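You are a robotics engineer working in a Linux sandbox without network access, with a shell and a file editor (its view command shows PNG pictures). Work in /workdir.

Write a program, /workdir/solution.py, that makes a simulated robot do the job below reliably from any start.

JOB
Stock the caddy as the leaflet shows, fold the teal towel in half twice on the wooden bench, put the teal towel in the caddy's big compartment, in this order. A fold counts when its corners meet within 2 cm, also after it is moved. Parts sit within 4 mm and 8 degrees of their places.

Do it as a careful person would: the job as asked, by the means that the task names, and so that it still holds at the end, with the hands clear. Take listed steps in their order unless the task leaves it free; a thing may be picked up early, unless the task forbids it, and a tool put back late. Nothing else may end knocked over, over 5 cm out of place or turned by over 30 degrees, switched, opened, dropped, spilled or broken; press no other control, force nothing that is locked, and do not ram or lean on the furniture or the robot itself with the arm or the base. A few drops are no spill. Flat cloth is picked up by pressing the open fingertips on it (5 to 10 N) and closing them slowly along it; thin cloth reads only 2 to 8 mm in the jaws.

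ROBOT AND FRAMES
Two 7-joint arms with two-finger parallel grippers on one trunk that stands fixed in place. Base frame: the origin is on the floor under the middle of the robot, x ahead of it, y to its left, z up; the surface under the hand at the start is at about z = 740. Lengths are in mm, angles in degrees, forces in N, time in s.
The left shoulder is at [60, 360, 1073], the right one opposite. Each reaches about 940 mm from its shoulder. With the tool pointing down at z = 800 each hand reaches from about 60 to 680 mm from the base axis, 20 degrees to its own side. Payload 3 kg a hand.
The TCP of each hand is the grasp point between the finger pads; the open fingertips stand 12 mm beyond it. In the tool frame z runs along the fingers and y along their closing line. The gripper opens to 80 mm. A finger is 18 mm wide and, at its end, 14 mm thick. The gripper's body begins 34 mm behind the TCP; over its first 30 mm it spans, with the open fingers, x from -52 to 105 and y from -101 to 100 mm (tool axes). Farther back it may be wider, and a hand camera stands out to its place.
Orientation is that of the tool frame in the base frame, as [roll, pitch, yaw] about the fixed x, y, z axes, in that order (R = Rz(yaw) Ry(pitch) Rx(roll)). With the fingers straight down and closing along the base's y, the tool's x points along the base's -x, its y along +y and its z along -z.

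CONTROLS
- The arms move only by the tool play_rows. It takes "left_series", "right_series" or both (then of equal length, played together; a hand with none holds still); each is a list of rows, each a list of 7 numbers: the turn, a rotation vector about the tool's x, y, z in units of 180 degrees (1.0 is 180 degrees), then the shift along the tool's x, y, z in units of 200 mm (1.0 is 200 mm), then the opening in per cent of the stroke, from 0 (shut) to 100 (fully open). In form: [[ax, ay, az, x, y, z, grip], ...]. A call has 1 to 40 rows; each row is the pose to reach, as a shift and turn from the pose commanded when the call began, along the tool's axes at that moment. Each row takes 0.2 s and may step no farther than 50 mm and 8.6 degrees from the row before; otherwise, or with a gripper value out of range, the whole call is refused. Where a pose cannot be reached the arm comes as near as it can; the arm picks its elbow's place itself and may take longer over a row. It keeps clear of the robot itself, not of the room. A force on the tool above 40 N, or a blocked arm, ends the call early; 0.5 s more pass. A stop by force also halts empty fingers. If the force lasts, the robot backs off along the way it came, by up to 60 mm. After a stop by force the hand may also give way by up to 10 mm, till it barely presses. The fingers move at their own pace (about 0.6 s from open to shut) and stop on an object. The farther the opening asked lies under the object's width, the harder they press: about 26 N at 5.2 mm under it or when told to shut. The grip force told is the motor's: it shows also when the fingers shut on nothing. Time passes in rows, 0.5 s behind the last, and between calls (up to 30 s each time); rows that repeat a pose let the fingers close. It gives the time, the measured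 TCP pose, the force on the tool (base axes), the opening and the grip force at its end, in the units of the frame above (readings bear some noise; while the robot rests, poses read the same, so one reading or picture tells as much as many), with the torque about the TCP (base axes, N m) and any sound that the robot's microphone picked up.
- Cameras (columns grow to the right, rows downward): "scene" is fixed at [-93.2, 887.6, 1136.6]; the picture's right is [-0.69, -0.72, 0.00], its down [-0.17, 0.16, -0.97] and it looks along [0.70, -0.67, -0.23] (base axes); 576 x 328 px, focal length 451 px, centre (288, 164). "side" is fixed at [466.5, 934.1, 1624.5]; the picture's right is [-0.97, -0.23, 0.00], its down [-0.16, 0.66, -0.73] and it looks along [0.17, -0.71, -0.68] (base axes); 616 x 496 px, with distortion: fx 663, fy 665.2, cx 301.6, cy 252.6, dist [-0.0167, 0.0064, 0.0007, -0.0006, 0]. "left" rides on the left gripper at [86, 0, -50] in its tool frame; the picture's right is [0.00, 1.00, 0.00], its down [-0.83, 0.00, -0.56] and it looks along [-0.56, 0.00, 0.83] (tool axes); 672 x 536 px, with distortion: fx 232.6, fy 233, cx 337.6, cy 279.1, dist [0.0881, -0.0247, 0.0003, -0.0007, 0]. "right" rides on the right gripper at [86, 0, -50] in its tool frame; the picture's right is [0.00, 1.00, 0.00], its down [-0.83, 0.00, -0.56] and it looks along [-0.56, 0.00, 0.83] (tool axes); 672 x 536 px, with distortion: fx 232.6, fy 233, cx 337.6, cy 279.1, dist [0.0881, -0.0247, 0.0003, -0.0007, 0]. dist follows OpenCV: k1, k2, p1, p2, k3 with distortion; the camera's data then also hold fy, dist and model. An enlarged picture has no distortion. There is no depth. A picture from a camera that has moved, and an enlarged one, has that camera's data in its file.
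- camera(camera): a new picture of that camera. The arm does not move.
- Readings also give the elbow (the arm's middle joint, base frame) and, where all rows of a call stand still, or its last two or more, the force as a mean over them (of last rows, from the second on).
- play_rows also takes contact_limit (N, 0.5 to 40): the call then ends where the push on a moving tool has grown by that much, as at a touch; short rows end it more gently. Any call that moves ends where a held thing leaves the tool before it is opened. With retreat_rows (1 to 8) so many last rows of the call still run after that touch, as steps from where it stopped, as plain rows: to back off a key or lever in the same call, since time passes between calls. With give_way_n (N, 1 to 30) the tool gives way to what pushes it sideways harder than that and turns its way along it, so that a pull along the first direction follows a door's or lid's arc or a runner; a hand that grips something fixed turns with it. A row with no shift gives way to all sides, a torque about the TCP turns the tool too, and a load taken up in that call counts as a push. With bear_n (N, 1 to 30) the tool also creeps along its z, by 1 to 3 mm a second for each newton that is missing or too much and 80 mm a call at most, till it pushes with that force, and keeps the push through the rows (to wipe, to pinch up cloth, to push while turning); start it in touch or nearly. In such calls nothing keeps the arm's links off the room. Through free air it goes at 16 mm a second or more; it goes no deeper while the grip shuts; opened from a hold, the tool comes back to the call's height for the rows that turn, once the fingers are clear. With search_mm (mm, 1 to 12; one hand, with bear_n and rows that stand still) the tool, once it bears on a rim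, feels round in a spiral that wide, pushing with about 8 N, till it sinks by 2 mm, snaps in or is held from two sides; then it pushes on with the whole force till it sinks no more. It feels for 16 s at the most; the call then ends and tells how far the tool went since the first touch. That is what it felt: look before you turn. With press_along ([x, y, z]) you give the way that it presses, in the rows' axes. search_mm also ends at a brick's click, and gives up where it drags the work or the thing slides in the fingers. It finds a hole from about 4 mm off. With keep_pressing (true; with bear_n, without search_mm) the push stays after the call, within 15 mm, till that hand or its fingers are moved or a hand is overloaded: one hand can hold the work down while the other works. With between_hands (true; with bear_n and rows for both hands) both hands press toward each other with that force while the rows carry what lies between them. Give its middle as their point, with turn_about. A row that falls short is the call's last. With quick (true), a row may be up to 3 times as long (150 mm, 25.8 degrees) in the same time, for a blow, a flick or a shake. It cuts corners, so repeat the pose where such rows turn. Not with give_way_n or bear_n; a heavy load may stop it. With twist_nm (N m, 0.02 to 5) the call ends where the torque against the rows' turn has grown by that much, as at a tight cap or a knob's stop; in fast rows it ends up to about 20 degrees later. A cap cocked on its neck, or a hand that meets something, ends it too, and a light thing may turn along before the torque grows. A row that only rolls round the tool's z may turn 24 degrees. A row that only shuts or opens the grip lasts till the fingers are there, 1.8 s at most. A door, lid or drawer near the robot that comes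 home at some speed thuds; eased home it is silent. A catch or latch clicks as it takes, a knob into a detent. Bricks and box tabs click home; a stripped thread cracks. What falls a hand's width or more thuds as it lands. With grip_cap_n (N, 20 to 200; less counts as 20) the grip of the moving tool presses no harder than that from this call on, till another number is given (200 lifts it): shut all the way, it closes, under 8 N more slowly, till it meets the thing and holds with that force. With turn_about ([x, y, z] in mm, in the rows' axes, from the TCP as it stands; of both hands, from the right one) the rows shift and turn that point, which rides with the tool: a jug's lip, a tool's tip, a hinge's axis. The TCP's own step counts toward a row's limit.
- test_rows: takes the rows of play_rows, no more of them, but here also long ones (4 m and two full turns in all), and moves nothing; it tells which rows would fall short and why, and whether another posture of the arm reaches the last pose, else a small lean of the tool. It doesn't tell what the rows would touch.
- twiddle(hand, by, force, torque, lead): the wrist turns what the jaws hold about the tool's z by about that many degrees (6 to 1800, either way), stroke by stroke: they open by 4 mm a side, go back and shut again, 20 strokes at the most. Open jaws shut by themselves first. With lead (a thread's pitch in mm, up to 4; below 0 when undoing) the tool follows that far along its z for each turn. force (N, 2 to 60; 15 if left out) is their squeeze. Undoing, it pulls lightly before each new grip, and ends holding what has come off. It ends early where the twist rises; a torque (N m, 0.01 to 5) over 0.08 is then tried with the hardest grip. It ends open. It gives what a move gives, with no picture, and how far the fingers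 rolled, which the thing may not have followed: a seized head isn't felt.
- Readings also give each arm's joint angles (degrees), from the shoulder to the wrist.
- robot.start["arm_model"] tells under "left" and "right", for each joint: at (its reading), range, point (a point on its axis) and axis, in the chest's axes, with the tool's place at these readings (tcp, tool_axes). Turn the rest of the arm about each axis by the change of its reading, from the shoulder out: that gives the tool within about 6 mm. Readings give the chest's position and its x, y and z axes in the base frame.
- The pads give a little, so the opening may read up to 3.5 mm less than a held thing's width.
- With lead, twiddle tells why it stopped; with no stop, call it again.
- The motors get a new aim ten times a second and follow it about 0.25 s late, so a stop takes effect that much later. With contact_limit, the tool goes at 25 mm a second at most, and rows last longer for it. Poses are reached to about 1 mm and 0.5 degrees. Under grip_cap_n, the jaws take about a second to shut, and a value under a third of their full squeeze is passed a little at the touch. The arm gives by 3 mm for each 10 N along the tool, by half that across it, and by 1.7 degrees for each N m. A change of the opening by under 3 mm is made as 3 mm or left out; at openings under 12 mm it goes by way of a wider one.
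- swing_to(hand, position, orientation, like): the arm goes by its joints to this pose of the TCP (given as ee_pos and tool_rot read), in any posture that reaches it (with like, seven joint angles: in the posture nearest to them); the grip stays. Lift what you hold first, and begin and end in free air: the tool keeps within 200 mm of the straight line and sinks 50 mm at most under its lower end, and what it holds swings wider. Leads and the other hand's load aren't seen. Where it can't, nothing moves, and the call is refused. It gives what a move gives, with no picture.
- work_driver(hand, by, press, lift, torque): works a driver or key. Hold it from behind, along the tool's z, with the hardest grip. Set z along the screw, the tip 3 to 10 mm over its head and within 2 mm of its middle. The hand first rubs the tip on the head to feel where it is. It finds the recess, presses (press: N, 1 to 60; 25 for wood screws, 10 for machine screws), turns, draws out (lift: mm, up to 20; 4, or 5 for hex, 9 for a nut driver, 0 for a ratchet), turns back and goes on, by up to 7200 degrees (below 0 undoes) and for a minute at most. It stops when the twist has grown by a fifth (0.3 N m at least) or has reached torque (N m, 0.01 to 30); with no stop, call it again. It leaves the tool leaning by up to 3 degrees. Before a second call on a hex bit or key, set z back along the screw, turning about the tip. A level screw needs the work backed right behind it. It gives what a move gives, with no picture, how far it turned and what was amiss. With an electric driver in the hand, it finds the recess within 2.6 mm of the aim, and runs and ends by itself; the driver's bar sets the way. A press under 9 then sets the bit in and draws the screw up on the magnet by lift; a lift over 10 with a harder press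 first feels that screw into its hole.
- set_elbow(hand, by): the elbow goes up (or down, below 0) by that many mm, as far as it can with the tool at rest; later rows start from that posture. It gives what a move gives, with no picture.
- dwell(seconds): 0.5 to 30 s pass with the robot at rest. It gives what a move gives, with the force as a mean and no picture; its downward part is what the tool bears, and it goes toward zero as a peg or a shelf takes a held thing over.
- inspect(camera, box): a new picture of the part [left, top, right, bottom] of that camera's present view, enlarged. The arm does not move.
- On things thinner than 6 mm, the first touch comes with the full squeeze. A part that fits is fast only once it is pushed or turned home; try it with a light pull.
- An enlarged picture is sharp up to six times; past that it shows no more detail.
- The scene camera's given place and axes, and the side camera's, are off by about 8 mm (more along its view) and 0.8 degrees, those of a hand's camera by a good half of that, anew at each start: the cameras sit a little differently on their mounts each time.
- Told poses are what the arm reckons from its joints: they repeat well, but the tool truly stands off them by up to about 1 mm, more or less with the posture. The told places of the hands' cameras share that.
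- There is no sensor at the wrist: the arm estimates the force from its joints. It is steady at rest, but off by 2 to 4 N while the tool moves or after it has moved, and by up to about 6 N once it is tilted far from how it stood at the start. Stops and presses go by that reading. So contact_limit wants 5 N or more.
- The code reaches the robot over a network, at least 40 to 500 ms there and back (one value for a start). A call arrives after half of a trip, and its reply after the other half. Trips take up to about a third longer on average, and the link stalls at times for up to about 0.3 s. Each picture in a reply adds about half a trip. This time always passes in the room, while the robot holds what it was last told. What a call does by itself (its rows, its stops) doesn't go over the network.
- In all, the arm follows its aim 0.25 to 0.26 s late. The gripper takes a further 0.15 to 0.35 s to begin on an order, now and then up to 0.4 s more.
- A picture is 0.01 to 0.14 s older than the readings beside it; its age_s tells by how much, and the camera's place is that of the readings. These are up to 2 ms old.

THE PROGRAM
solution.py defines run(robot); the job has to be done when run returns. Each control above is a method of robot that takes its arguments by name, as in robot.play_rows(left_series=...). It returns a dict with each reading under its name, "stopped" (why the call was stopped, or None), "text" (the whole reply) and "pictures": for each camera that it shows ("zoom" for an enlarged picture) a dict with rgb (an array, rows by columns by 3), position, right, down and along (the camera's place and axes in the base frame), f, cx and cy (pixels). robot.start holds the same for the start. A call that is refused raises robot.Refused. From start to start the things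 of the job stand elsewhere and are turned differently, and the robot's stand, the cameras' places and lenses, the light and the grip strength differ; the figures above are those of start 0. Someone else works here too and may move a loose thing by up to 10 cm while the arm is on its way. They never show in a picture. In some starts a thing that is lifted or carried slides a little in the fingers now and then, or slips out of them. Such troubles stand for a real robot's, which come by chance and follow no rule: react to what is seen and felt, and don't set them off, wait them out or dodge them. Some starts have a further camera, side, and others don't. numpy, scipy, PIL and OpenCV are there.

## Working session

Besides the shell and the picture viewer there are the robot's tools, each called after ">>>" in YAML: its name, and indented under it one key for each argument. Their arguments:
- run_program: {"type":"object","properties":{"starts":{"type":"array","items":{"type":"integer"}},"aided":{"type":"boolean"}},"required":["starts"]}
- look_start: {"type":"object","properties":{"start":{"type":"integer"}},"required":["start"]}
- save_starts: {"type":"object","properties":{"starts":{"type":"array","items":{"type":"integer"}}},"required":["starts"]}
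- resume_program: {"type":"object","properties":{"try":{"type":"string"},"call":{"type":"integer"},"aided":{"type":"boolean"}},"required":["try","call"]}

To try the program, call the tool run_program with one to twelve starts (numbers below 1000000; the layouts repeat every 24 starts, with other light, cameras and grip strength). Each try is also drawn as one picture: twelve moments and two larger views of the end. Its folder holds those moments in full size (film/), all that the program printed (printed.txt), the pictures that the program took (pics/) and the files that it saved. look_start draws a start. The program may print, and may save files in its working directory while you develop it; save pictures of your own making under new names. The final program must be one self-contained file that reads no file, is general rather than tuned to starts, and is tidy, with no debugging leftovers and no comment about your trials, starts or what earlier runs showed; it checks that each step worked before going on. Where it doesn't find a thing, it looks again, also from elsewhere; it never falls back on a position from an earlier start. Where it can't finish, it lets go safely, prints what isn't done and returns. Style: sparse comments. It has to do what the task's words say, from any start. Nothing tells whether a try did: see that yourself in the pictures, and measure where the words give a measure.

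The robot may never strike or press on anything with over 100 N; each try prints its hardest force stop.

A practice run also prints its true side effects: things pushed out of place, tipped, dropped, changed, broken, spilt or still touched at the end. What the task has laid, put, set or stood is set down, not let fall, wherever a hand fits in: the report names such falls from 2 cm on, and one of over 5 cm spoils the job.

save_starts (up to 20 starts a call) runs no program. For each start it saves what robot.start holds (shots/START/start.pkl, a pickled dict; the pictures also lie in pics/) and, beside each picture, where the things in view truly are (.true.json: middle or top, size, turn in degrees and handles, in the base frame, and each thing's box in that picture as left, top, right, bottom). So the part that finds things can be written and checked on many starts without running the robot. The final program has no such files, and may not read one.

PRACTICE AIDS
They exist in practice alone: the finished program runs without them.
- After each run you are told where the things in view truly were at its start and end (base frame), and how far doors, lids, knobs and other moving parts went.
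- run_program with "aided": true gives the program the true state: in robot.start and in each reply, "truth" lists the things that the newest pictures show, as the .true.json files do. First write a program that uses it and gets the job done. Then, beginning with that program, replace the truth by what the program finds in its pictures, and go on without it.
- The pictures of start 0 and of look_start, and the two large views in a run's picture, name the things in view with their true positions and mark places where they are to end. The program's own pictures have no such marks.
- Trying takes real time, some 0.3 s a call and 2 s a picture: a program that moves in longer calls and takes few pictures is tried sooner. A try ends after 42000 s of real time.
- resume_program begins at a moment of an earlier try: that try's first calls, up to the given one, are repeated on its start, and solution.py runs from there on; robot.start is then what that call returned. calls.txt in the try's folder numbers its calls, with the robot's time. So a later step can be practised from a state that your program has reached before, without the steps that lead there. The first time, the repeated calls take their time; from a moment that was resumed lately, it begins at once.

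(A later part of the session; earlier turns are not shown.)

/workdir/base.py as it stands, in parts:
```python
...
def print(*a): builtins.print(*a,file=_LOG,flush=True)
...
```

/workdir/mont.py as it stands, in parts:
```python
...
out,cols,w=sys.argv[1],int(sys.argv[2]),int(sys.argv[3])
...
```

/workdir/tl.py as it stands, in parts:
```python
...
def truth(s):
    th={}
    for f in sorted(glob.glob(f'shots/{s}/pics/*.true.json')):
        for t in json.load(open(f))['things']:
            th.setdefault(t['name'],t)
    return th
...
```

View /workdir/pics/a.jpg

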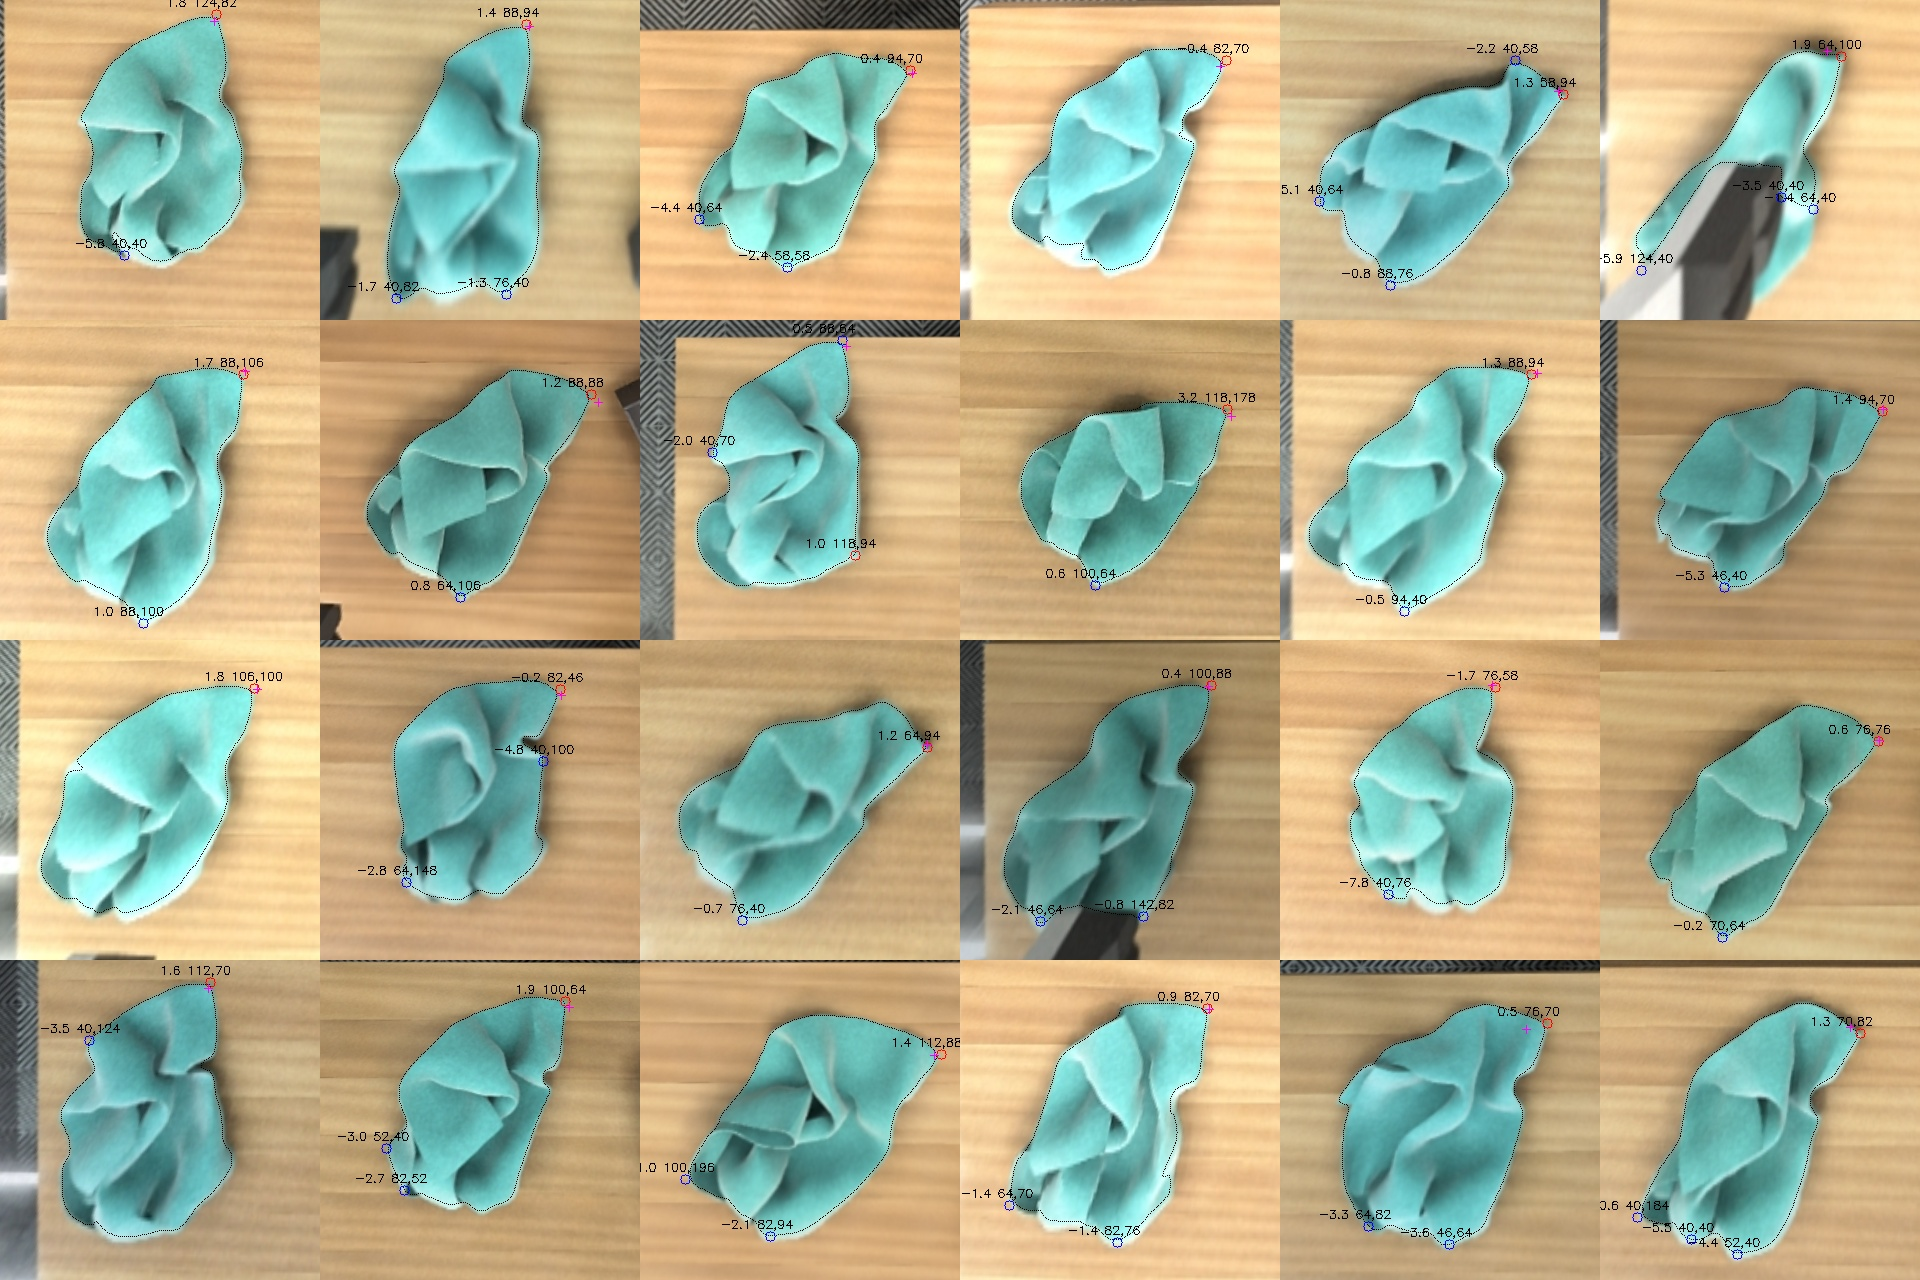

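```bash
cd /workdir && ls && cat src/a_core.py src/c_outline.py
```

```text
base.py
last.sh
lib4.py
mk.sh
mont.py
p1.py
p2.py
p3.py
p4.py
p5.py
pics
runs
shots
show.sh
solution.py
src
start0
t_out.py
tl.py
tl2.py
"""Stock the caddy as its leaflet shows, fold the teal towel twice and put it into the caddy."""
import cv2
import numpy as np
from scipy import ndimage
from scipy.optimize import least_squares
from scipy.spatial.transform import Rotation

LEFT, RIGHT = "left", "right"
SHOULDER = {LEFT: np.array([60.0, 360.0, 1073.0]), RIGHT: np.array([60.0, -360.0, 1073.0])}
BENCH_Z = 740.0
UP = np.array([0.0, 0.0, 1.0])
CAMERA_AT = np.array([86.0, 0.0, -50.0])


class Failed(Exception):
    pass


def note(*words):
    pass


# ---------------------------------------------------------------- geometry

def unit(v):
    v = np.asarray(v, float)
    return v / max(np.linalg.norm(v), 1e-9)


def dist(a, b):
    return float(np.linalg.norm(np.asarray(a, float) - b))


def at(xy, z):
    return np.array([xy[0], xy[1], z], float)


def heading(v):
    return float(np.degrees(np.arctan2(v[1], v[0])))


def toward(angle):
    return np.array([np.cos(np.radians(angle)), np.sin(np.radians(angle))])


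def leftward(v):
    return np.array([-v[1], v[0]])


def wrap(angle):
    return (angle + 180.0) % 360.0 - 180.0


def about(axis, angle):
    return Rotation.from_euler(axis, angle, degrees=True).as_matrix()


def turn_between(a, b):
    return float(np.degrees(Rotation.from_matrix(a.T @ b).magnitude()))


def tool(yaw, tilt=0.0):
    """Fingers down, camera on the side away from `yaw`; a tilt swings the fingers toward `yaw`."""
    return about("z", yaw) @ about("y", -tilt) @ np.diag([-1.0, 1.0, -1.0])


# ---------------------------------------------------------------- pictures

class View:
    """A picture with its camera. `mount` corrects the camera's place and turn, in its own axes."""

    def __init__(self, picture, mount=None):
        self.rgb = np.ascontiguousarray(picture["rgb"][:, :, :3])
        self.told_at = np.array(picture["position"], float)
        axes = np.array([picture["right"], picture["down"], picture["along"]], float).T
        self.told_axes = Rotation.from_matrix(axes).as_matrix()
        self.f = np.array([picture["f"], picture.get("fy", picture["f"])], float)
        self.c = np.array([picture["cx"], picture["cy"]], float) - 0.5
        self.lens = np.array(picture.get("dist", np.zeros(5)), float)
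        self.remount(np.zeros(6) if mount is None else mount)

    def remount(self, mount):
        self.eye = self.told_at + self.told_axes @ mount[:3]
        self.axes = self.told_axes @ Rotation.from_rotvec(mount[3:], degrees=True).as_matrix()

    def project(self, points):
        q = (np.asarray(points, float) - self.eye) @ self.axes
        depth = np.maximum(q[..., 2], 1e-3)
        x, y = q[..., 0] / depth, q[..., 1] / depth
        r2 = np.minimum(x * x + y * y, 4.0)
        k1, k2, p1, p2, k3 = self.lens
        gain = 1 + r2 * (k1 + r2 * (k2 + r2 * k3))
        u = x * gain + 2 * p1 * x * y + p2 * (r2 + 2 * x * x)
        v = y * gain + p1 * (r2 + 2 * y * y) + 2 * p2 * x * y
        return np.stack([u, v], -1) * self.f + self.c

    def rays(self, pixels):
        pixels = np.asarray(pixels, float)
        k = np.array([[self.f[0], 0, self.c[0]], [0, self.f[1], self.c[1]], [0, 0, 1]])
        xy = cv2.undistortPoints(pixels.reshape(-1, 1, 2), k, self.lens).reshape(-1, 2)
        d = np.column_stack([xy, np.ones(len(xy))]) @ self.axes.T
        return (d / np.linalg.norm(d, axis=1, keepdims=True)).reshape(pixels.shape[:-1] + (3,))

    def on_level(self, pixels, z):
        d = self.rays(pixels)
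        return self.eye + d * ((z - self.eye[2]) / np.minimum(d[..., 2], -1e-3))[..., None]

    def sample(self, image, points):
        uv = self.project(points).astype(np.float32)
        return cv2.remap(image, uv[..., 0], uv[..., 1], cv2.INTER_LINEAR, borderValue=0)


class Plan:
    """A grid on the bench: rows run along x, columns along y."""

    def __init__(self, low, high, pitch=1.0):
        self.low, self.pitch = np.array(low, float), pitch
        self.xy = np.stack(np.meshgrid(np.arange(low[0], high[0], pitch), np.arange(low[1], high[1], pitch),
                                       indexing="ij"), -1)

    def draw(self, view, image, z):
        return view.sample(image, np.dstack([self.xy, np.full(self.xy.shape[:2], z)]))

    def outline(self, mask):
        contours, _ = cv2.findContours(mask.astype(np.uint8), cv2.RETR_EXTERNAL, cv2.CHAIN_APPROX_NONE)
        if not contours:
            return None
        line = max(contours, key=cv2.contourArea)[:, 0, ::-1] * self.pitch + self.low
        return line if cv2.contourArea(line.astype(np.float32), True) > 0 else line[::-1]


def tealness(rgb):
    """Above 0.5 where the picture shows the towel."""
    r, g, b = cv2.split(cv2.GaussianBlur(rgb.astype(np.float32), (0, 0), 0.7))
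    green = (g - r) / (g + r + 12)
    blue = (b - g) / (b + g + 12)
    return np.clip(np.minimum(green / 0.24, np.minimum((0.17 - blue) / 0.12, (blue + 0.26) / 0.16)), 0, 1)


# ---------------------------------------------------------------- the towel's outline

def resample(line, step=2.0):
    closed = np.vstack([line, line[:1]])
    closed = ndimage.gaussian_filter1d(closed[:-1].astype(float), 1.5, axis=0, mode="wrap")
    closed = np.vstack([closed, closed[:1]])
    s = np.r_[0, np.cumsum(np.linalg.norm(np.diff(closed, axis=0), axis=1))]
    t = np.arange(0, s[-1], step)
    return np.column_stack([np.interp(t, s, closed[:, 0]), np.interp(t, s, closed[:, 1])])


def fit_line(points):
    middle = points.mean(0)
    way = np.linalg.svd(points - middle, full_matrices=False)[2][0]
    way = way if way @ (points[-1] - points[0]) > 0 else -way
    return middle, way, float(np.abs((points - middle) @ leftward(way)).max())


def crossing(p, u, q, v):
    return p + u * ((q - p) @ leftward(v)) / (u @ leftward(v))


class Outline:
    """The towel's outline on the bench, counterclockwise, a point every 2 mm."""

    def __init__(self, line):
        self.points = resample(line)
        self.area = float(cv2.contourArea(self.points.astype(np.float32)))
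        m = cv2.moments(self.points.astype(np.float32))
        self.middle = np.array([m["m10"], m["m01"]]) / max(m["m00"], 1e-6)

    def run(self, index, start, end):
        """The points from `start` to `end` mm along the outline, counted from a point."""
        steps = np.arange(start // 2, end // 2, 1 if end > start else -1).astype(int)
        return self.points[(index + steps) % len(self.points)]

    def depth(self, p):
        return cv2.pointPolygonTest(self.points.astype(np.float32), (float(p[0]), float(p[1])), True)

    def straight(self, index, side):
        """How far an edge runs on from a corner without a kink."""
        length = 40
        while length < 320:
            if fit_line(self.run(index, side * 6, side * (length + 10)))[2] > 3 + 0.035 * length:
                break
            if fit_line(self.run(index, side * (length - 30), side * (length + 10)))[2] > 3.5:
                break
            length += 6
        return length

    def corners(self):
        """Sharp corners between straight edges, the likeliest true corner first."""
        p = self.points
        ahead, behind = np.roll(p, -9, 0) - p, p - np.roll(p, 9, 0)
        bend = np.degrees(np.arctan2(behind[:, 0] * ahead[:, 1] - behind[:, 1] * ahead[:, 0], (ahead * behind).sum(1)))
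        found = []
        for i in np.flatnonzero((bend > 50) & (bend == ndimage.maximum_filter1d(bend, 17, mode="wrap"))):
            (pa, ua, ra), (pb, ub, rb) = fit_line(self.run(i, 6, 36)), fit_line(self.run(i, -6, -36))
            angle = np.degrees(np.arccos(np.clip(ua @ ub, -1, 1)))
            if not 35 < angle < 135:
                continue
            tip = crossing(pa, ua, pb, ub)
            edges = {side: self.straight(i, side) for side in (1, -1)}
            doubt = abs(angle - 85) / 15 + dist(tip, p[i]) / 3 + (ra + rb) / 2
            score = (min(max(edges.values()), 120) + min(min(edges.values()), 120)) / 50 - doubt
            found.append(dict(index=i, tip=tip, inward=unit(ua + ub), angle=angle, edges=edges, score=score))
        return sorted(found, key=lambda c: -c["score"])

    def edge_at(self, index, along):
        """The edge's point `along` mm from a point, and the way into the cloth there."""
        middle, way, _ = fit_line(self.run(index, along - 34, along + 34))
        return middle, leftward(way)


def towel_outline(view, plan):
    mask = plan.draw(view, tealness(view.rgb), BENCH_Z + 2) > 0.4
    line = plan.outline(cv2.morphologyEx(mask.astype(np.uint8), cv2.MORPH_OPEN, np.ones((3, 3), np.uint8)))
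    if line is None or cv2.contourArea(line.astype(np.float32)) < 4000:
        return None
    return Outline(line)
```

```bash
cd /workdir && cat base.py lib4.py p5.py tl.py show.sh mk.sh last.sh mont.py; ls runs | tail -20
```

```text
import numpy as np, cv2, pickle, time, builtins
from scipy.spatial.transform import Rotation as Rot
T0=time.time()
_LOG=open('log.txt','w')
def print(*a): builtins.print(*a,file=_LOG,flush=True)
def rpy(a): return Rot.from_euler('xyz', a, degrees=True).as_matrix()
def Rz(a): return Rot.from_euler('z', a, degrees=True).as_matrix()
def Ry(a): return Rot.from_euler('y', a, degrees=True).as_matrix()
def Rx(a): return Rot.from_euler('x', a, degrees=True).as_matrix()
DOWN = np.diag([-1.0, 1.0, -1.0])
def tool(yaw,tilt=0): return Rz(yaw)@Ry(-tilt)@DOWN
def az(u): return np.degrees(np.arctan2(u[1],u[0]))
def unit(u): return np.array(u,float)/np.linalg.norm(u)
def P(xy,z): return np.array([xy[0],xy[1],z],float)
def tr(r,name): return [t for t in r['truth'] if t['name']==name][0]
L,Rr='left','right'
class Bot:
    def __init__(s, robot):
        s.r = robot; s.last = robot.start
        if 'left_ee_pos' not in s.last: s.last=robot.dwell(seconds=0.5)
        s.g = {h: (100*s.last[h+'_width']/80 if s.last[h+'_width']>12 else 0) for h in (L,Rr)}
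        s.g = {h:min(100,v) for h,v in s.g.items()}
        s.sunk={L:0,Rr:0}
    def pose(s,h): return np.array(s.last[h+'_ee_pos'], float)-[0,0,s.sunk[h]], rpy(s.last[h+'_tool_rot'])
    def move(s,ways,step=35,astep=7.5,**kw):
        """ways: {hand:[(p,R,g),...]} same number of waypoints"""
        cur={h:(*s.pose(h),s.g[h]) for h in ways}; out={h:[] for h in ways}
        for k in range(len(next(iter(ways.values())))):
            nx={}; n=1
            for h,w in ways.items():
                q=w[k] if isinstance(w[k],tuple) else (w[k],)
                q=tuple(q)+(None,)*(3-len(q))
                nx[h]=tuple(c if x is None else x for x,c in zip(q,cur[h]))
                nx[h]=(np.array(nx[h][0],float),)+nx[h][1:]
                n=max(n,np.linalg.norm(nx[h][0]-cur[h][0])/step,np.degrees(Rot.from_matrix(cur[h][1].T@nx[h][1]).magnitude())/astep)
            n=int(np.ceil(n))
            for h in ways:
                p0,R0,_=cur[h]; p,R,g=nx[h]; rv=Rot.from_matrix(R0.T@R).as_rotvec()
                out[h]+=[(p0+(p-p0)*i/n,R0@Rot.from_rotvec(rv*i/n).as_matrix(),g) for i in range(1,n+1)]
            cur=nx
        N=len(next(iter(out.values())))
        for i in range(0,N,40):
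            a={}
            for h,v in out.items():
                p0,R0=s.pose(h)
                a[h+'_series']=[[float(x) for x in (*(Rot.from_matrix(R0.T@R).as_rotvec()/np.pi),*(R0.T@(p-p0)/200),g)] for p,R,g in v[i:i+40]]
                s.g[h]=v[i:i+40][-1][2]
            s.last=s.r.play_rows(**a,**kw)
            for h in out: s.sunk[h]=0.35*kw.get('bear_n',0)
            if s.last['stopped']:
                print('STOP',s.last['stopped']); break
        for h in ways:
            e=s.pose(h)[0]-cur[h][0]
            if np.linalg.norm(e)>8 and not kw: print('SHORT',h,np.round(cur[h][0]),np.round(e),s.last[h+'_joint angles'])
        return s.last
    def go(s,h,*w,**kw): return s.move({h:list(w)},**kw)
    def truth(s,cam='side',tag=''):
        r=s.r.camera(camera=cam)
        for t in r['truth']:
            if t['name']=='teal towel':
                print('TRUTH',tag,np.array(t['own_corners']).astype(int).tolist(),'top',t['top_z'],'open',t['lies_open'],'w',s.last['left_width'],s.last['right_width'],'t',s.last['t']); return np.array(t['own_corners']),np.array(t['centre'])
        print('no truth',tag)
    def pinch(s,h,p,R,g=60,force=7,n=8,z0=800):
        s.go(h,(P(p,z0),R,g),step=45)
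        s.go(h,(P(p,757),R,g),step=22)
        r=s.go(h,*[(None,None,x) for x in [g,g]+list(np.linspace(g,0,n+1)[1:])],bear_n=force,press_along=[float(x) for x in R.T@[0,0,-1]])
        print('pinch',h,np.round(p[:2]),'z',r[h+'_ee_pos'][2],'w',r[h+'_width'],'gf',r[h+'_grasp_force'],'t',r['t'])
        return r[h+'_width']
    def look(s,c,tag=''):
        p=s.pose(Rr)[0]
        s.go(Rr,(P(p,max(p[2],830)),),(P([c[0]+10,c[1]],950),tool(0,-25),100),step=45)
        return s.truth(Rr,tag)
def to_triangle(b,robot):
    t=tr(robot.start,'teal towel'); be=tr(robot.start,'wooden bench')['top']
    x0,y0=be[0]-405,be[1]-615
    c=np.array(t['own_corners'][3]); m=np.array(t['centre'])
    u=unit((m-c)[:2])
    for d,g in ((40,70),(55,80)):
        p=c[:2]+u*d
        if b.pinch(Rr,p,tool(az(u)),g=g)>1: break
        b.go(Rr,(P(p,800),None,70))
    N=np.array([x0+150,y0+260]); u=unit([1,-1])
    b.go(Rr,P(p,800),(P(m,1000),tool(30)),(P(N,1250),tool(130,0)),step=40)
    RL=tool(-50,75); w=RL[:,2]
    b.go(L,(P(N,930)-w*270,RL),step=45)
    cs,m=b.truth(L,'hang')
    tip=cs[np.argmin(cs[:,2])]; g=tip+unit(m-tip)*24
    b.go(L,g-w*90,g+w*3,step=30)
    b.go(L,*[(None,None,0)]*4)
    v=np.array([-1,-1])/2**.5
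    D=np.linalg.norm(b.pose(L)[0]-b.pose(Rr)[0]); print('D',D,b.last['left_width'])
    A=np.array([x0+45,y0+330]); B=A+u*(D-5)
    M=(A+B)/2+v*100
    wl=[];wr=[]
    M0=(b.pose(L)[0]+b.pose(Rr)[0])/2
    for k in (1,2,3,4):
        a=np.radians(90-22.5*k); d=np.array([*(u*np.cos(a)),np.sin(a)])*(D/2-(10 if k<4 else 2))
        c=M0+(P(M,1010)-M0)*k/4
        wl.append((c-d,tool(-50+5*k/4,75-55*k/4))); wr.append((c+d,tool(135)))
    b.move({L:wl,Rr:wr},step=30)
    b.truth('side','stretch')
    b.move({L:[P(A+v*150,950),(P(A+v*80,880),tool(-45,15)),P(A,765)],Rr:[P(B+v*150,950),P(B+v*80,880),P(B,765)]},step=25)
    b.go(Rr,*[(None,None,70)]*3)
    p=b.pose(Rr)[0]
    b.go(Rr,P(p,850),(P(p,900)+[-40,0,0],tool(60)),(P([x0+120,y0+90],900),tool(45,-10)))
    cs,m=b.truth(Rr,'tri')
    return x0,y0,A,B,cs
def to_flat(b,robot):
    x0,y0,A,B,cs=to_triangle(b,robot)
    v=np.array([-1,-1])/2**.5
    k=np.argmax(cs[:,:2]@v); c=cs[k][:2]
    u=unit(unit(cs[(k+1)%4][:2]-c)+unit(cs[k-1][:2]-c))
    for d,g in ((36,70),(48,80)):
        p=c+u*d
        if b.pinch(Rr,p,tool(az(u)),g=g)>1: break
        b.go(Rr,(P(p,800),None,70))
    W=np.linalg.norm((b.pose(L)[0]-b.pose(Rr)[0])[:2]); print('W',W)
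    yl=y0+300
    b.move({L:[P(b.pose(L)[0],830),(P([x0+150,yl],1080),tool(-45,45))],Rr:[P(p,830),(P([x0+150,yl-W],1080),tool(45))]},step=30)
    b.truth('side','edge')
    xf=x0+245
    b.move({L:[(P([xf,yl],1030),tool(-45,55)),(P([xf-60,yl],960),tool(-45,45)),(P([x0+40,yl],780),tool(-45,15)),P([x0+30,yl],762)],
            Rr:[P([xf,yl-W],1030),P([xf-60,yl-W],960),P([x0+40,yl-W],780),P([x0+30,yl-W],762)]},step=25)
    b.move({h:[(None,None,70)]*3 for h in (L,Rr)})
    p=b.pose(L)[0]; b.go(L,P(p,850),P(p,1000)+[-100,200,0],step=45)
    return x0,y0,b.look([x0+140,y0+190],'flat')[0]
def to_triangle(b,robot):
    t=tr(robot.start,'teal towel'); be=tr(robot.start,'wooden bench')['top']
    x0,y0=be[0]-405,be[1]-615
    c=np.array(t['own_corners'][3]); m=np.array(t['centre'])
    u=unit((m-c)[:2])
    for d,g in ((40,70),(55,80)):
        p=c[:2]+u*d
        if b.pinch(Rr,p,tool(az(u)),g=g)>1: break
        b.go(Rr,(P(p,800),None,70))
    N=np.array([x0+150,y0+260]); u=unit([1,-1])
    b.go(Rr,P(p,800),(P(m,1000),tool(30)),(P(N,1250),tool(130,0)),step=40)
    RL=tool(-50,75); w=RL[:,2]
    b.go(L,(P(N,930)-w*270,RL),step=45)
    cs,m=b.truth(L,'hang')
    tip=cs[np.argmin(cs[:,2])]; g=tip+unit(m-tip)*24
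    b.go(L,g-w*90,g+w*3,step=30)
    b.go(L,*[(None,None,0)]*4)
    v=np.array([-1,-1])/2**.5
    D=np.linalg.norm(b.pose(L)[0]-b.pose(Rr)[0]); print('D',D,b.last['left_width'])
    A=np.array([x0+45,y0+330]); B=A+u*(D-5)
    M=(A+B)/2+v*100
    wl=[];wr=[]
    M0=(b.pose(L)[0]+b.pose(Rr)[0])/2
    for k in (1,2,3,4):
        a=np.radians(90-22.5*k); d=np.array([*(u*np.cos(a)),np.sin(a)])*(D/2-(10 if k<4 else 2))
        c=M0+(P(M,1010)-M0)*k/4
        wl.append((c-d,tool(-50+5*k/4,75-55*k/4))); wr.append((c+d,tool(135)))
    b.move({L:wl,Rr:wr},step=30)
    b.truth('side','stretch')
    b.move({L:[P(A+v*150,950),(P(A+v*80,880),tool(-45,15)),P(A,765)],Rr:[P(B+v*150,950),P(B+v*80,880),P(B,765)]},step=25)
    b.go(Rr,*[(None,None,70)]*3)
    p=b.pose(Rr)[0]
    b.go(Rr,P(p,850),(P(p,900)+[-40,0,0],tool(60)),(P([x0+120,y0+90],900),tool(45,-10)))
    cs,m=b.truth(Rr,'tri')
    return x0,y0,A,B,cs
def to_flat(b,robot):
    x0,y0,A,B,cs=to_triangle(b,robot)
    v=np.array([-1,-1])/2**.5
    k=np.argmax(cs[:,:2]@v); c=cs[k][:2]
    u=unit(unit(cs[(k+1)%4][:2]-c)+unit(cs[k-1][:2]-c))
    for d,g in ((36,70),(48,80)):
        p=c+u*d
        if b.pinch(Rr,p,tool(az(u)),g=g)>1: break
        b.go(Rr,(P(p,800),None,70))
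    W=np.linalg.norm((b.pose(L)[0]-b.pose(Rr)[0])[:2]); print('W',W)
    yl=y0+300
    b.move({L:[P(b.pose(L)[0],830),(P([x0+150,yl],1080),tool(-45,45))],Rr:[P(p,830),(P([x0+150,yl-W],1080),tool(45))]},step=30)
    b.truth('side','edge')
    xf=x0+245
    b.move({L:[(P([xf,yl],1030),tool(-45,55)),(P([xf-60,yl],960),tool(-45,45)),(P([x0+40,yl],780),tool(-45,15)),P([x0+30,yl],762)],
            Rr:[P([xf,yl-W],1030),P([xf-60,yl-W],960),P([x0+40,yl-W],780),P([x0+30,yl-W],762)]},step=25)
    b.move({h:[(None,None,70)]*3 for h in (L,Rr)})
    p=b.pose(L)[0]; b.go(L,P(p,850),P(p,1000)+[-100,200,0],step=45)
    return x0,y0,b.look([x0+140,y0+190],'flat')[0]
def run(robot):
    b=Bot(robot); to_flat(b,robot)
import json,glob,pickle,sys
import numpy as np
def truth(s):
    th={}
    for f in sorted(glob.glob(f'shots/{s}/pics/*.true.json')):
        for t in json.load(open(f))['things']:
            th.setdefault(t['name'],t)
    return th
if __name__=='__main__':
  for s in range(24):
    d=pickle.load(open(f'shots/{s}/start.pkl','rb'))
    print('==',s,list(d['pictures']),d['left_ee_pos'],d['left_tool_rot'],d['right_ee_pos'],d['right_tool_rot'],d['chest position'], 'scene',d['pictures']['scene']['position'], d['pictures']['left']['rgb'].shape, d['pictures']['left']['f'])
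    for n,t in sorted(truth(s).items()):
        print('   ',n,{k:v for k,v in t.items() if k not in('name','box','corners','foot_top_z')})
#!/bin/bash
# show.sh cols width pattern n : last n pictures matching pattern of each newest run
for d in $(./last.sh); do echo "== $d"; cut -c1-220 $d/log.txt | tail -${5:-30}; done
python3 mont.py pics/a.jpg $1 $2 $(for d in $(./last.sh); do ls $d/pics/*.png | grep -v /000_ | grep -E "$3" | tail -$4; done)
#!/bin/bash
cat base.py $1 > solution.py
#!/bin/bash
# prints the folders of the newest run
n=$(ls runs | sed 's/_.*//' | sort -n | tail -1); ls -dv runs/${n}_*
import cv2,numpy as np,sys,glob,os
# mont.py out cols width files...
out,cols,w=sys.argv[1],int(sys.argv[2]),int(sys.argv[3])
fs=sys.argv[4:]
ims=[]
h=None
for f in fs:
    im=cv2.imread(f)
    if h is None: h=int(w*im.shape[0]/im.shape[1])
    s=min(w/im.shape[1],h/im.shape[0])
    im=cv2.resize(im,None,fx=s,fy=s,interpolation=cv2.INTER_AREA if s<1 else cv2.INTER_CUBIC)[:h,:w]
    c=np.zeros((h,w,3),np.uint8); c[:im.shape[0],:im.shape[1]]=im
    cv2.putText(c,os.path.basename(f)[:-4],(4,16),0,0.55,(0,0,255),2); ims.append(c)
while len(ims)%cols: ims.append(np.zeros_like(ims[0]))
cv2.imwrite(out,np.vstack([np.hstack(ims[i:i+cols]) for i in range(0,len(ims),cols)]))
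005_start5
005_start9
006_start0
006_start14
006_start20
006_start3
006_start5
006_start9
007_start0
007_start14
007_start18
007_start9
008_start0
008_start14
008_start18
008_start9
009_start0
009_start14
009_start18
009_start9
```

View /workdir/start0/pics/000_side.png

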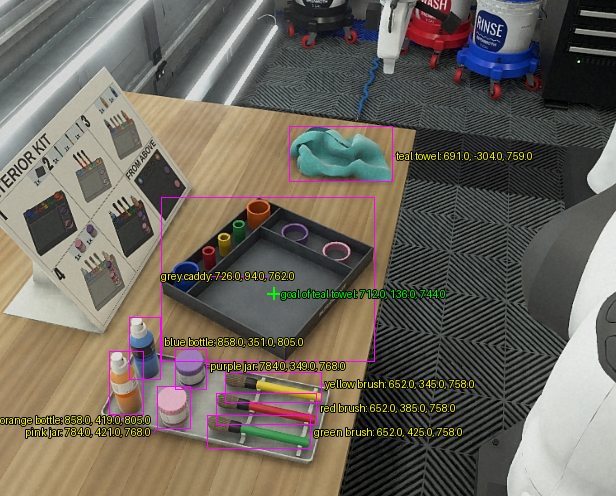

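```bash
cd /workdir && python3 -c "
from tl import *
for n,t in truth(0).items(): print(n,t)
d=pickle.load(open('shots/0/start.pkl','rb'))
print(d.keys()); print(d['arm_model'])
print(d['text'])
"; cat shots/0/pics/000_side.true.json | head -c 600
```

```text
grey caddy {'name': 'grey caddy', 'centre': [726.0, 94.0, 762.0], 'size': [290.0, 270.0, 45.0], 'yaw': -110.0, 'tilt': 0, 'foot_top_z': [740.0, 785.0], 'box': [-27, 291, 165, 406]}
green brush {'name': 'green brush', 'centre': [652.0, 425.0, 758.0], 'size': [21.0, 21.0, 154.0], 'yaw': -90.0, 'tilt': 90, 'foot_top_z': [748.0, 769.0], 'box': [213, 304, 238, 349]}
red brush {'name': 'red brush', 'centre': [652.0, 385.0, 758.0], 'size': [21.0, 21.0, 154.0], 'yaw': -90.0, 'tilt': 90, 'foot_top_z': [748.0, 769.0], 'box': [192, 304, 221, 349]}
yellow brush {'name': 'yellow brush', 'centre': [652.0, 345.0, 758.0], 'size': [21.0, 21.0, 154.0], 'yaw': -90.0, 'tilt': 90, 'foot_top_z': [748.0, 769.0], 'box': [170, 304, 205, 358]}
orange bottle {'name': 'orange bottle', 'centre': [858.0, 419.0, 805.0], 'size': [36.0, 35.0, 122.0], 'yaw': -90.0, 'tilt': 0, 'foot_top_z': [744.0, 866.0], 'box': [224, 378, 252, 432]}
blue bottle {'name': 'blue bottle', 'centre': [858.0, 351.0, 805.0], 'size': [36.0, 35.0, 122.0], 'yaw': -90.0, 'tilt': 0, 'foot_top_z': [744.0, 866.0]}
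purple jar {'name': 'purple jar', 'centre': [784.0, 349.0, 768.0], 'size': [44.0, 43.0, 48.0], 'yaw': -90.0, 'tilt': 0, 'foot_top_z': [744.0, 792.0]}
pink jar {'name': 'pink jar', 'centre': [784.0, 421.0, 768.0], 'size': [44.0, 43.0, 48.0], 'yaw': -90.0, 'tilt': 0, 'foot_top_z': [744.0, 792.0]}
teal towel {'name': 'teal towel', 'centre': [691.0, -304.0, 759.0], 'corners': [[599.0, -356.0, 761.0], [757.0, -372.0, 758.0], [751.0, -234.0, 745.0], [552.0, -250.0, 741.0]], 'top_z': 794.0, 'own_corners': [[695.0, -267.0, 742.0], [781.0, -342.0, 741.0], [719.0, -344.0, 783.0], [552.0, -250.0, 741.0]], 'lies_open': 0.34}
wooden bench {'name': 'wooden bench', 'top': [930.0, 150.0, 740.0], 'size': [1230.0, 810.0], 'yaw': -90.0}
caddy's big compartment {'name': "caddy's big compartment", 'top': [712.0, 136.0, 744.0], 'size': [214.0, 208.0], 'yaw': -110.0}
dict_keys(['stopped', 'text', 't', 'left_ee_pos', 'left_tool_rot', 'left_ft_force', 'left_ft_torque', 'left_width', 'left_grasp_force', 'left_joint angles', 'left_elbow', 'right_ee_pos', 'right_tool_rot', 'right_ft_force', 'right_ft_torque', 'right_width', 'right_grasp_force', 'right_joint angles', 'right_elbow', 'chest position', 'chest axes', 'pictures', 'arm_model'])
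{'left': {'at': [-48.22, -22.36, -0.35, 141.36, -0.14, 60.98, -48.53], 'range': [[-164.0, 164.0], [-99.0, 99.0], [-164.0, 164.0], [6.0, 174.0], [-164.0, 164.0], [-33.0, 179.0], [-209.0, 119.0]], 'point': [[60.0, 360.0, 0.0], [60.0, 360.0, 0.0], [-20.1, 270.4, 292.3], [30.4, 327.6, 323.6], [279.4, 609.1, 209.6], [279.4, 609.1, 209.6], [337.8, 675.0, 102.6]], 'axis': [[0.0, 0.0, -1.0], [-0.7457, 0.6663, 0.0], [0.2534, 0.2836, -0.9248], [-0.7495, 0.662, -0.0023], [-0.5798, -0.6548, 0.4849], [-0.7487, 0.6629, -0.0002], [-0.0004, -0.0001, 1.0]], 'slides': [False, False, False, False, False, False, False], 'tcp': [337.8, 675.0, 2.6], 'tool_axes': [[-1.0, 0.0008, -0.0004], [0.0008, 1.0, 0.0001], [0.0004, 0.0001, -1.0]]}, 'right': {'at': [14.22, -1.6, 4.32, 121.13, 0.14, 60.43, 18.48], 'range': [[-164.0, 164.0], [-99.0, 99.0], [-164.0, 164.0], [6.0, 174.0], [-164.0, 164.0], [-33.0, 179.0], [-209.0, 119.0]], 'point': [[60.0, -360.0, 0.0], [60.0, -360.0, 0.0], [51.5, -362.2, 315.9], [129.7, -335.9, 318.2], [485.0, -217.0, 200.6], [485.0, -217.0, 200.6], [568.6, -189.1, 93.7]], 'axis': [[0.0, 0.0, 1.0], [-0.2457, 0.9693, 0.0], [-0.027, -0.0068, 0.9996], [-0.318, 0.9481, -0.0021], [0.8252, 0.2757, -0.493], [-0.3169, 0.9485, 0.0001], [0.0006, 0.0003, -1.0]], 'slides': [False, False, False, False, False, False, False], 'tcp': [568.6, -189.0, -6.3], 'tool_axes': [[-1.0, 0.0002, -0.0006], [0.0002, 1.0, 0.0003], [0.0006, 0.0003, -1.0]]}}
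t: 0.0
left_ee_pos: [338.2, 674.9, 1075.6]
left_tool_rot: [-180.0, 0.0, 179.9]
left_ft_force: [0.0, -0.1, 0.4]
left_ft_torque: [0.01, -0.01, -0.03]
left_width: 79.9
left_grasp_force: 0.2
left_joint angles: [-48.2, -22.4, -0.4, 141.4, -0.1, 61.0, -48.5]
left_elbow: [30.9, 328.0, 1397.0]
right_ee_pos: [568.5, -189.3, 1066.7]
right_tool_rot: [-180.0, 0.0, -180.0]
right_ft_force: [0.0, 0.0, 0.0]
right_ft_torque: [-0.01, 0.01, 0.0]
right_width: 79.9
right_grasp_force: 0.0
right_joint angles: [14.2, -1.6, 4.3, 121.1, 0.1, 60.4, 18.5]
right_elbow: [130.0, -336.1, 1391.1]
chest position: [-0.0, 0.2, 1073.1]
chest axes: [[1.0, -0.0004, 0.0], [0.0004, 1.0, 0.0], [0.0, 0.0, 1.0]]
{"time_s": 0.0, "things": [{"name": "grey caddy", "centre": [726.0, 94.0, 762.0], "size": [290.0, 270.0, 45.0], "yaw": -110.0, "tilt": 0, "foot_top_z": [740.0, 785.0], "box": [161, 197, 374, 361]}, {"name": "green brush", "centre": [652.0, 425.0, 758.0], "size": [21.0, 21.0, 154.0], "yaw": -90.0, "tilt": 90, "foot_top_z": [748.0, 769.0], "box": [207, 415, 310, 448]}, {"name": "red brush", "centre": [652.0, 385.0, 758.0], "size": [21.0, 21.0, 154.0], "yaw": -90.0, "tilt": 90, "foot_top_z": [748.0, 769.0], "box": [216, 393, 316, 424]}, {"name": "yellow brush", "centre": [652.0, 345.0, 758.0], "s
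```

```bash
cd /workdir && ls runs/009_start0/pics/*.png | head -30; python3 mont.py pics/a.jpg 4 420 $(for d in runs/009_*; do ls $d/pics/*left.png | grep -v 000_; done) $(for d in runs/009_*; do ls $d/pics/*right.png | grep -v 000_ | head -1; done); python3 - <<E
from tl import *
for s in range(24):
    t=truth(s); b=t['wooden bench']['top']; c=t['grey caddy']; w=t['teal towel']
    d=pickle.load(open(f'shots/{s}/start.pkl','rb'))
    print(s,'x0',b[0]-405,'y0',b[1]-615,'caddy',c['centre'][:2],c['yaw'],'towel',w['centre'][:2],'A',w['own_corners'][3][:2],'side' in d['pictures'])
E
```

```text
runs/009_start0/pics/000_left.png
runs/009_start0/pics/000_right.png
runs/009_start0/pics/000_scene.png
runs/009_start0/pics/000_side.png
runs/009_start0/pics/008_left.png
runs/009_start0/pics/014_side.png
runs/009_start0/pics/019_right.png
runs/009_start0/pics/026_side.png
runs/009_start0/pics/033_right.png
0 x0 525.0 y0 -465.0 caddy [726.0, 94.0] -110.0 towel [691.0, -304.0] A [552.0, -250.0] True
1 x0 575.0 y0 -515.0 caddy [780.0, 45.0] -123.0 towel [733.0, -300.0] A [599.0, -251.0] True
2 x0 575.0 y0 -465.0 caddy [802.0, 132.0] -92.0 towel [701.0, -235.0] A [614.0, -123.0] True
3 x0 525.0 y0 -515.0 caddy [744.0, 43.0] 105.0 towel [671.0, -364.0] A [577.0, -264.0] True
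4 x0 525.0 y0 -515.0 caddy [724.0, 17.0] 84.0 towel [694.0, -329.0] A [625.0, -211.0] True
5 x0 525.0 y0 -615.0 caddy [735.0, -21.0] -162.0 towel [709.0, -463.0] A [600.0, -396.0] True
6 x0 525.0 y0 -465.0 caddy [701.0, 140.0] -90.0 towel [737.0, -293.0] A [628.0, -208.0] True
7 x0 525.0 y0 -515.0 caddy [733.0, 38.0] 27.0 towel [748.0, -288.0] A [670.0, -170.0] True
8 x0 525.0 y0 -515.0 caddy [713.0, 70.0] -76.0 towel [660.0, -402.0] A [526.0, -356.0] True
9 x0 575.0 y0 -465.0 caddy [795.0, 101.0] -110.0 towel [753.0, -281.0] A [689.0, -170.0] True
10 x0 525.0 y0 -565.0 caddy [720.0, 27.0] -13.0 towel [743.0, -430.0] A [636.0, -333.0] True
11 x0 525.0 y0 -565.0 caddy [736.0, -32.0] 68.0 towel [685.0, -424.0] A [614.0, -301.0] True
12 x0 525.0 y0 -465.0 caddy [728.0, 109.0] -178.0 towel [719.0, -330.0] A [608.0, -233.0] True
13 x0 525.0 y0 -465.0 caddy [702.0, 123.0] -78.0 towel [670.0, -253.0] A [565.0, -172.0] True
14 x0 525.0 y0 -565.0 caddy [720.0, 16.0] -79.0 towel [744.0, -402.0] A [688.0, -275.0] True
15 x0 525.0 y0 -615.0 caddy [738.0, -65.0] 142.0 towel [680.0, -484.0] A [566.0, -396.0] True
16 x0 525.0 y0 -565.0 caddy [730.0, -27.0] 8.0 towel [712.0, -384.0] A [597.0, -332.0] True
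17 x0 525.0 y0 -615.0 caddy [741.0, -44.0] -121.0 towel [769.0, -411.0] A [709.0, -292.0] True
18 x0 525.0 y0 -615.0 caddy [738.0, -57.0] 124.0 towel [714.0, -494.0] A [582.0, -446.0] True
19 x0 525.0 y0 -515.0 caddy [731.0, 67.0] -169.0 towel [672.0, -261.0] A [559.0, -172.0] True
20 x0 525.0 y0 -415.0 caddy [748.0, 154.0] -124.0 towel [675.0, -213.0] A [610.0, -79.0] True
21 x0 525.0 y0 -565.0 caddy [729.0, -1.0] -165.0 towel [712.0, -405.0] A [601.0, -316.0] True
22 x0 525.0 y0 -415.0 caddy [702.0, 162.0] -80.0 towel [669.0, -221.0] A [578.0, -135.0] True
23 x0 525.0 y0 -565.0 caddy [761.0, -15.0] 80.0 towel [675.0, -389.0] A [582.0, -299.0] True
```

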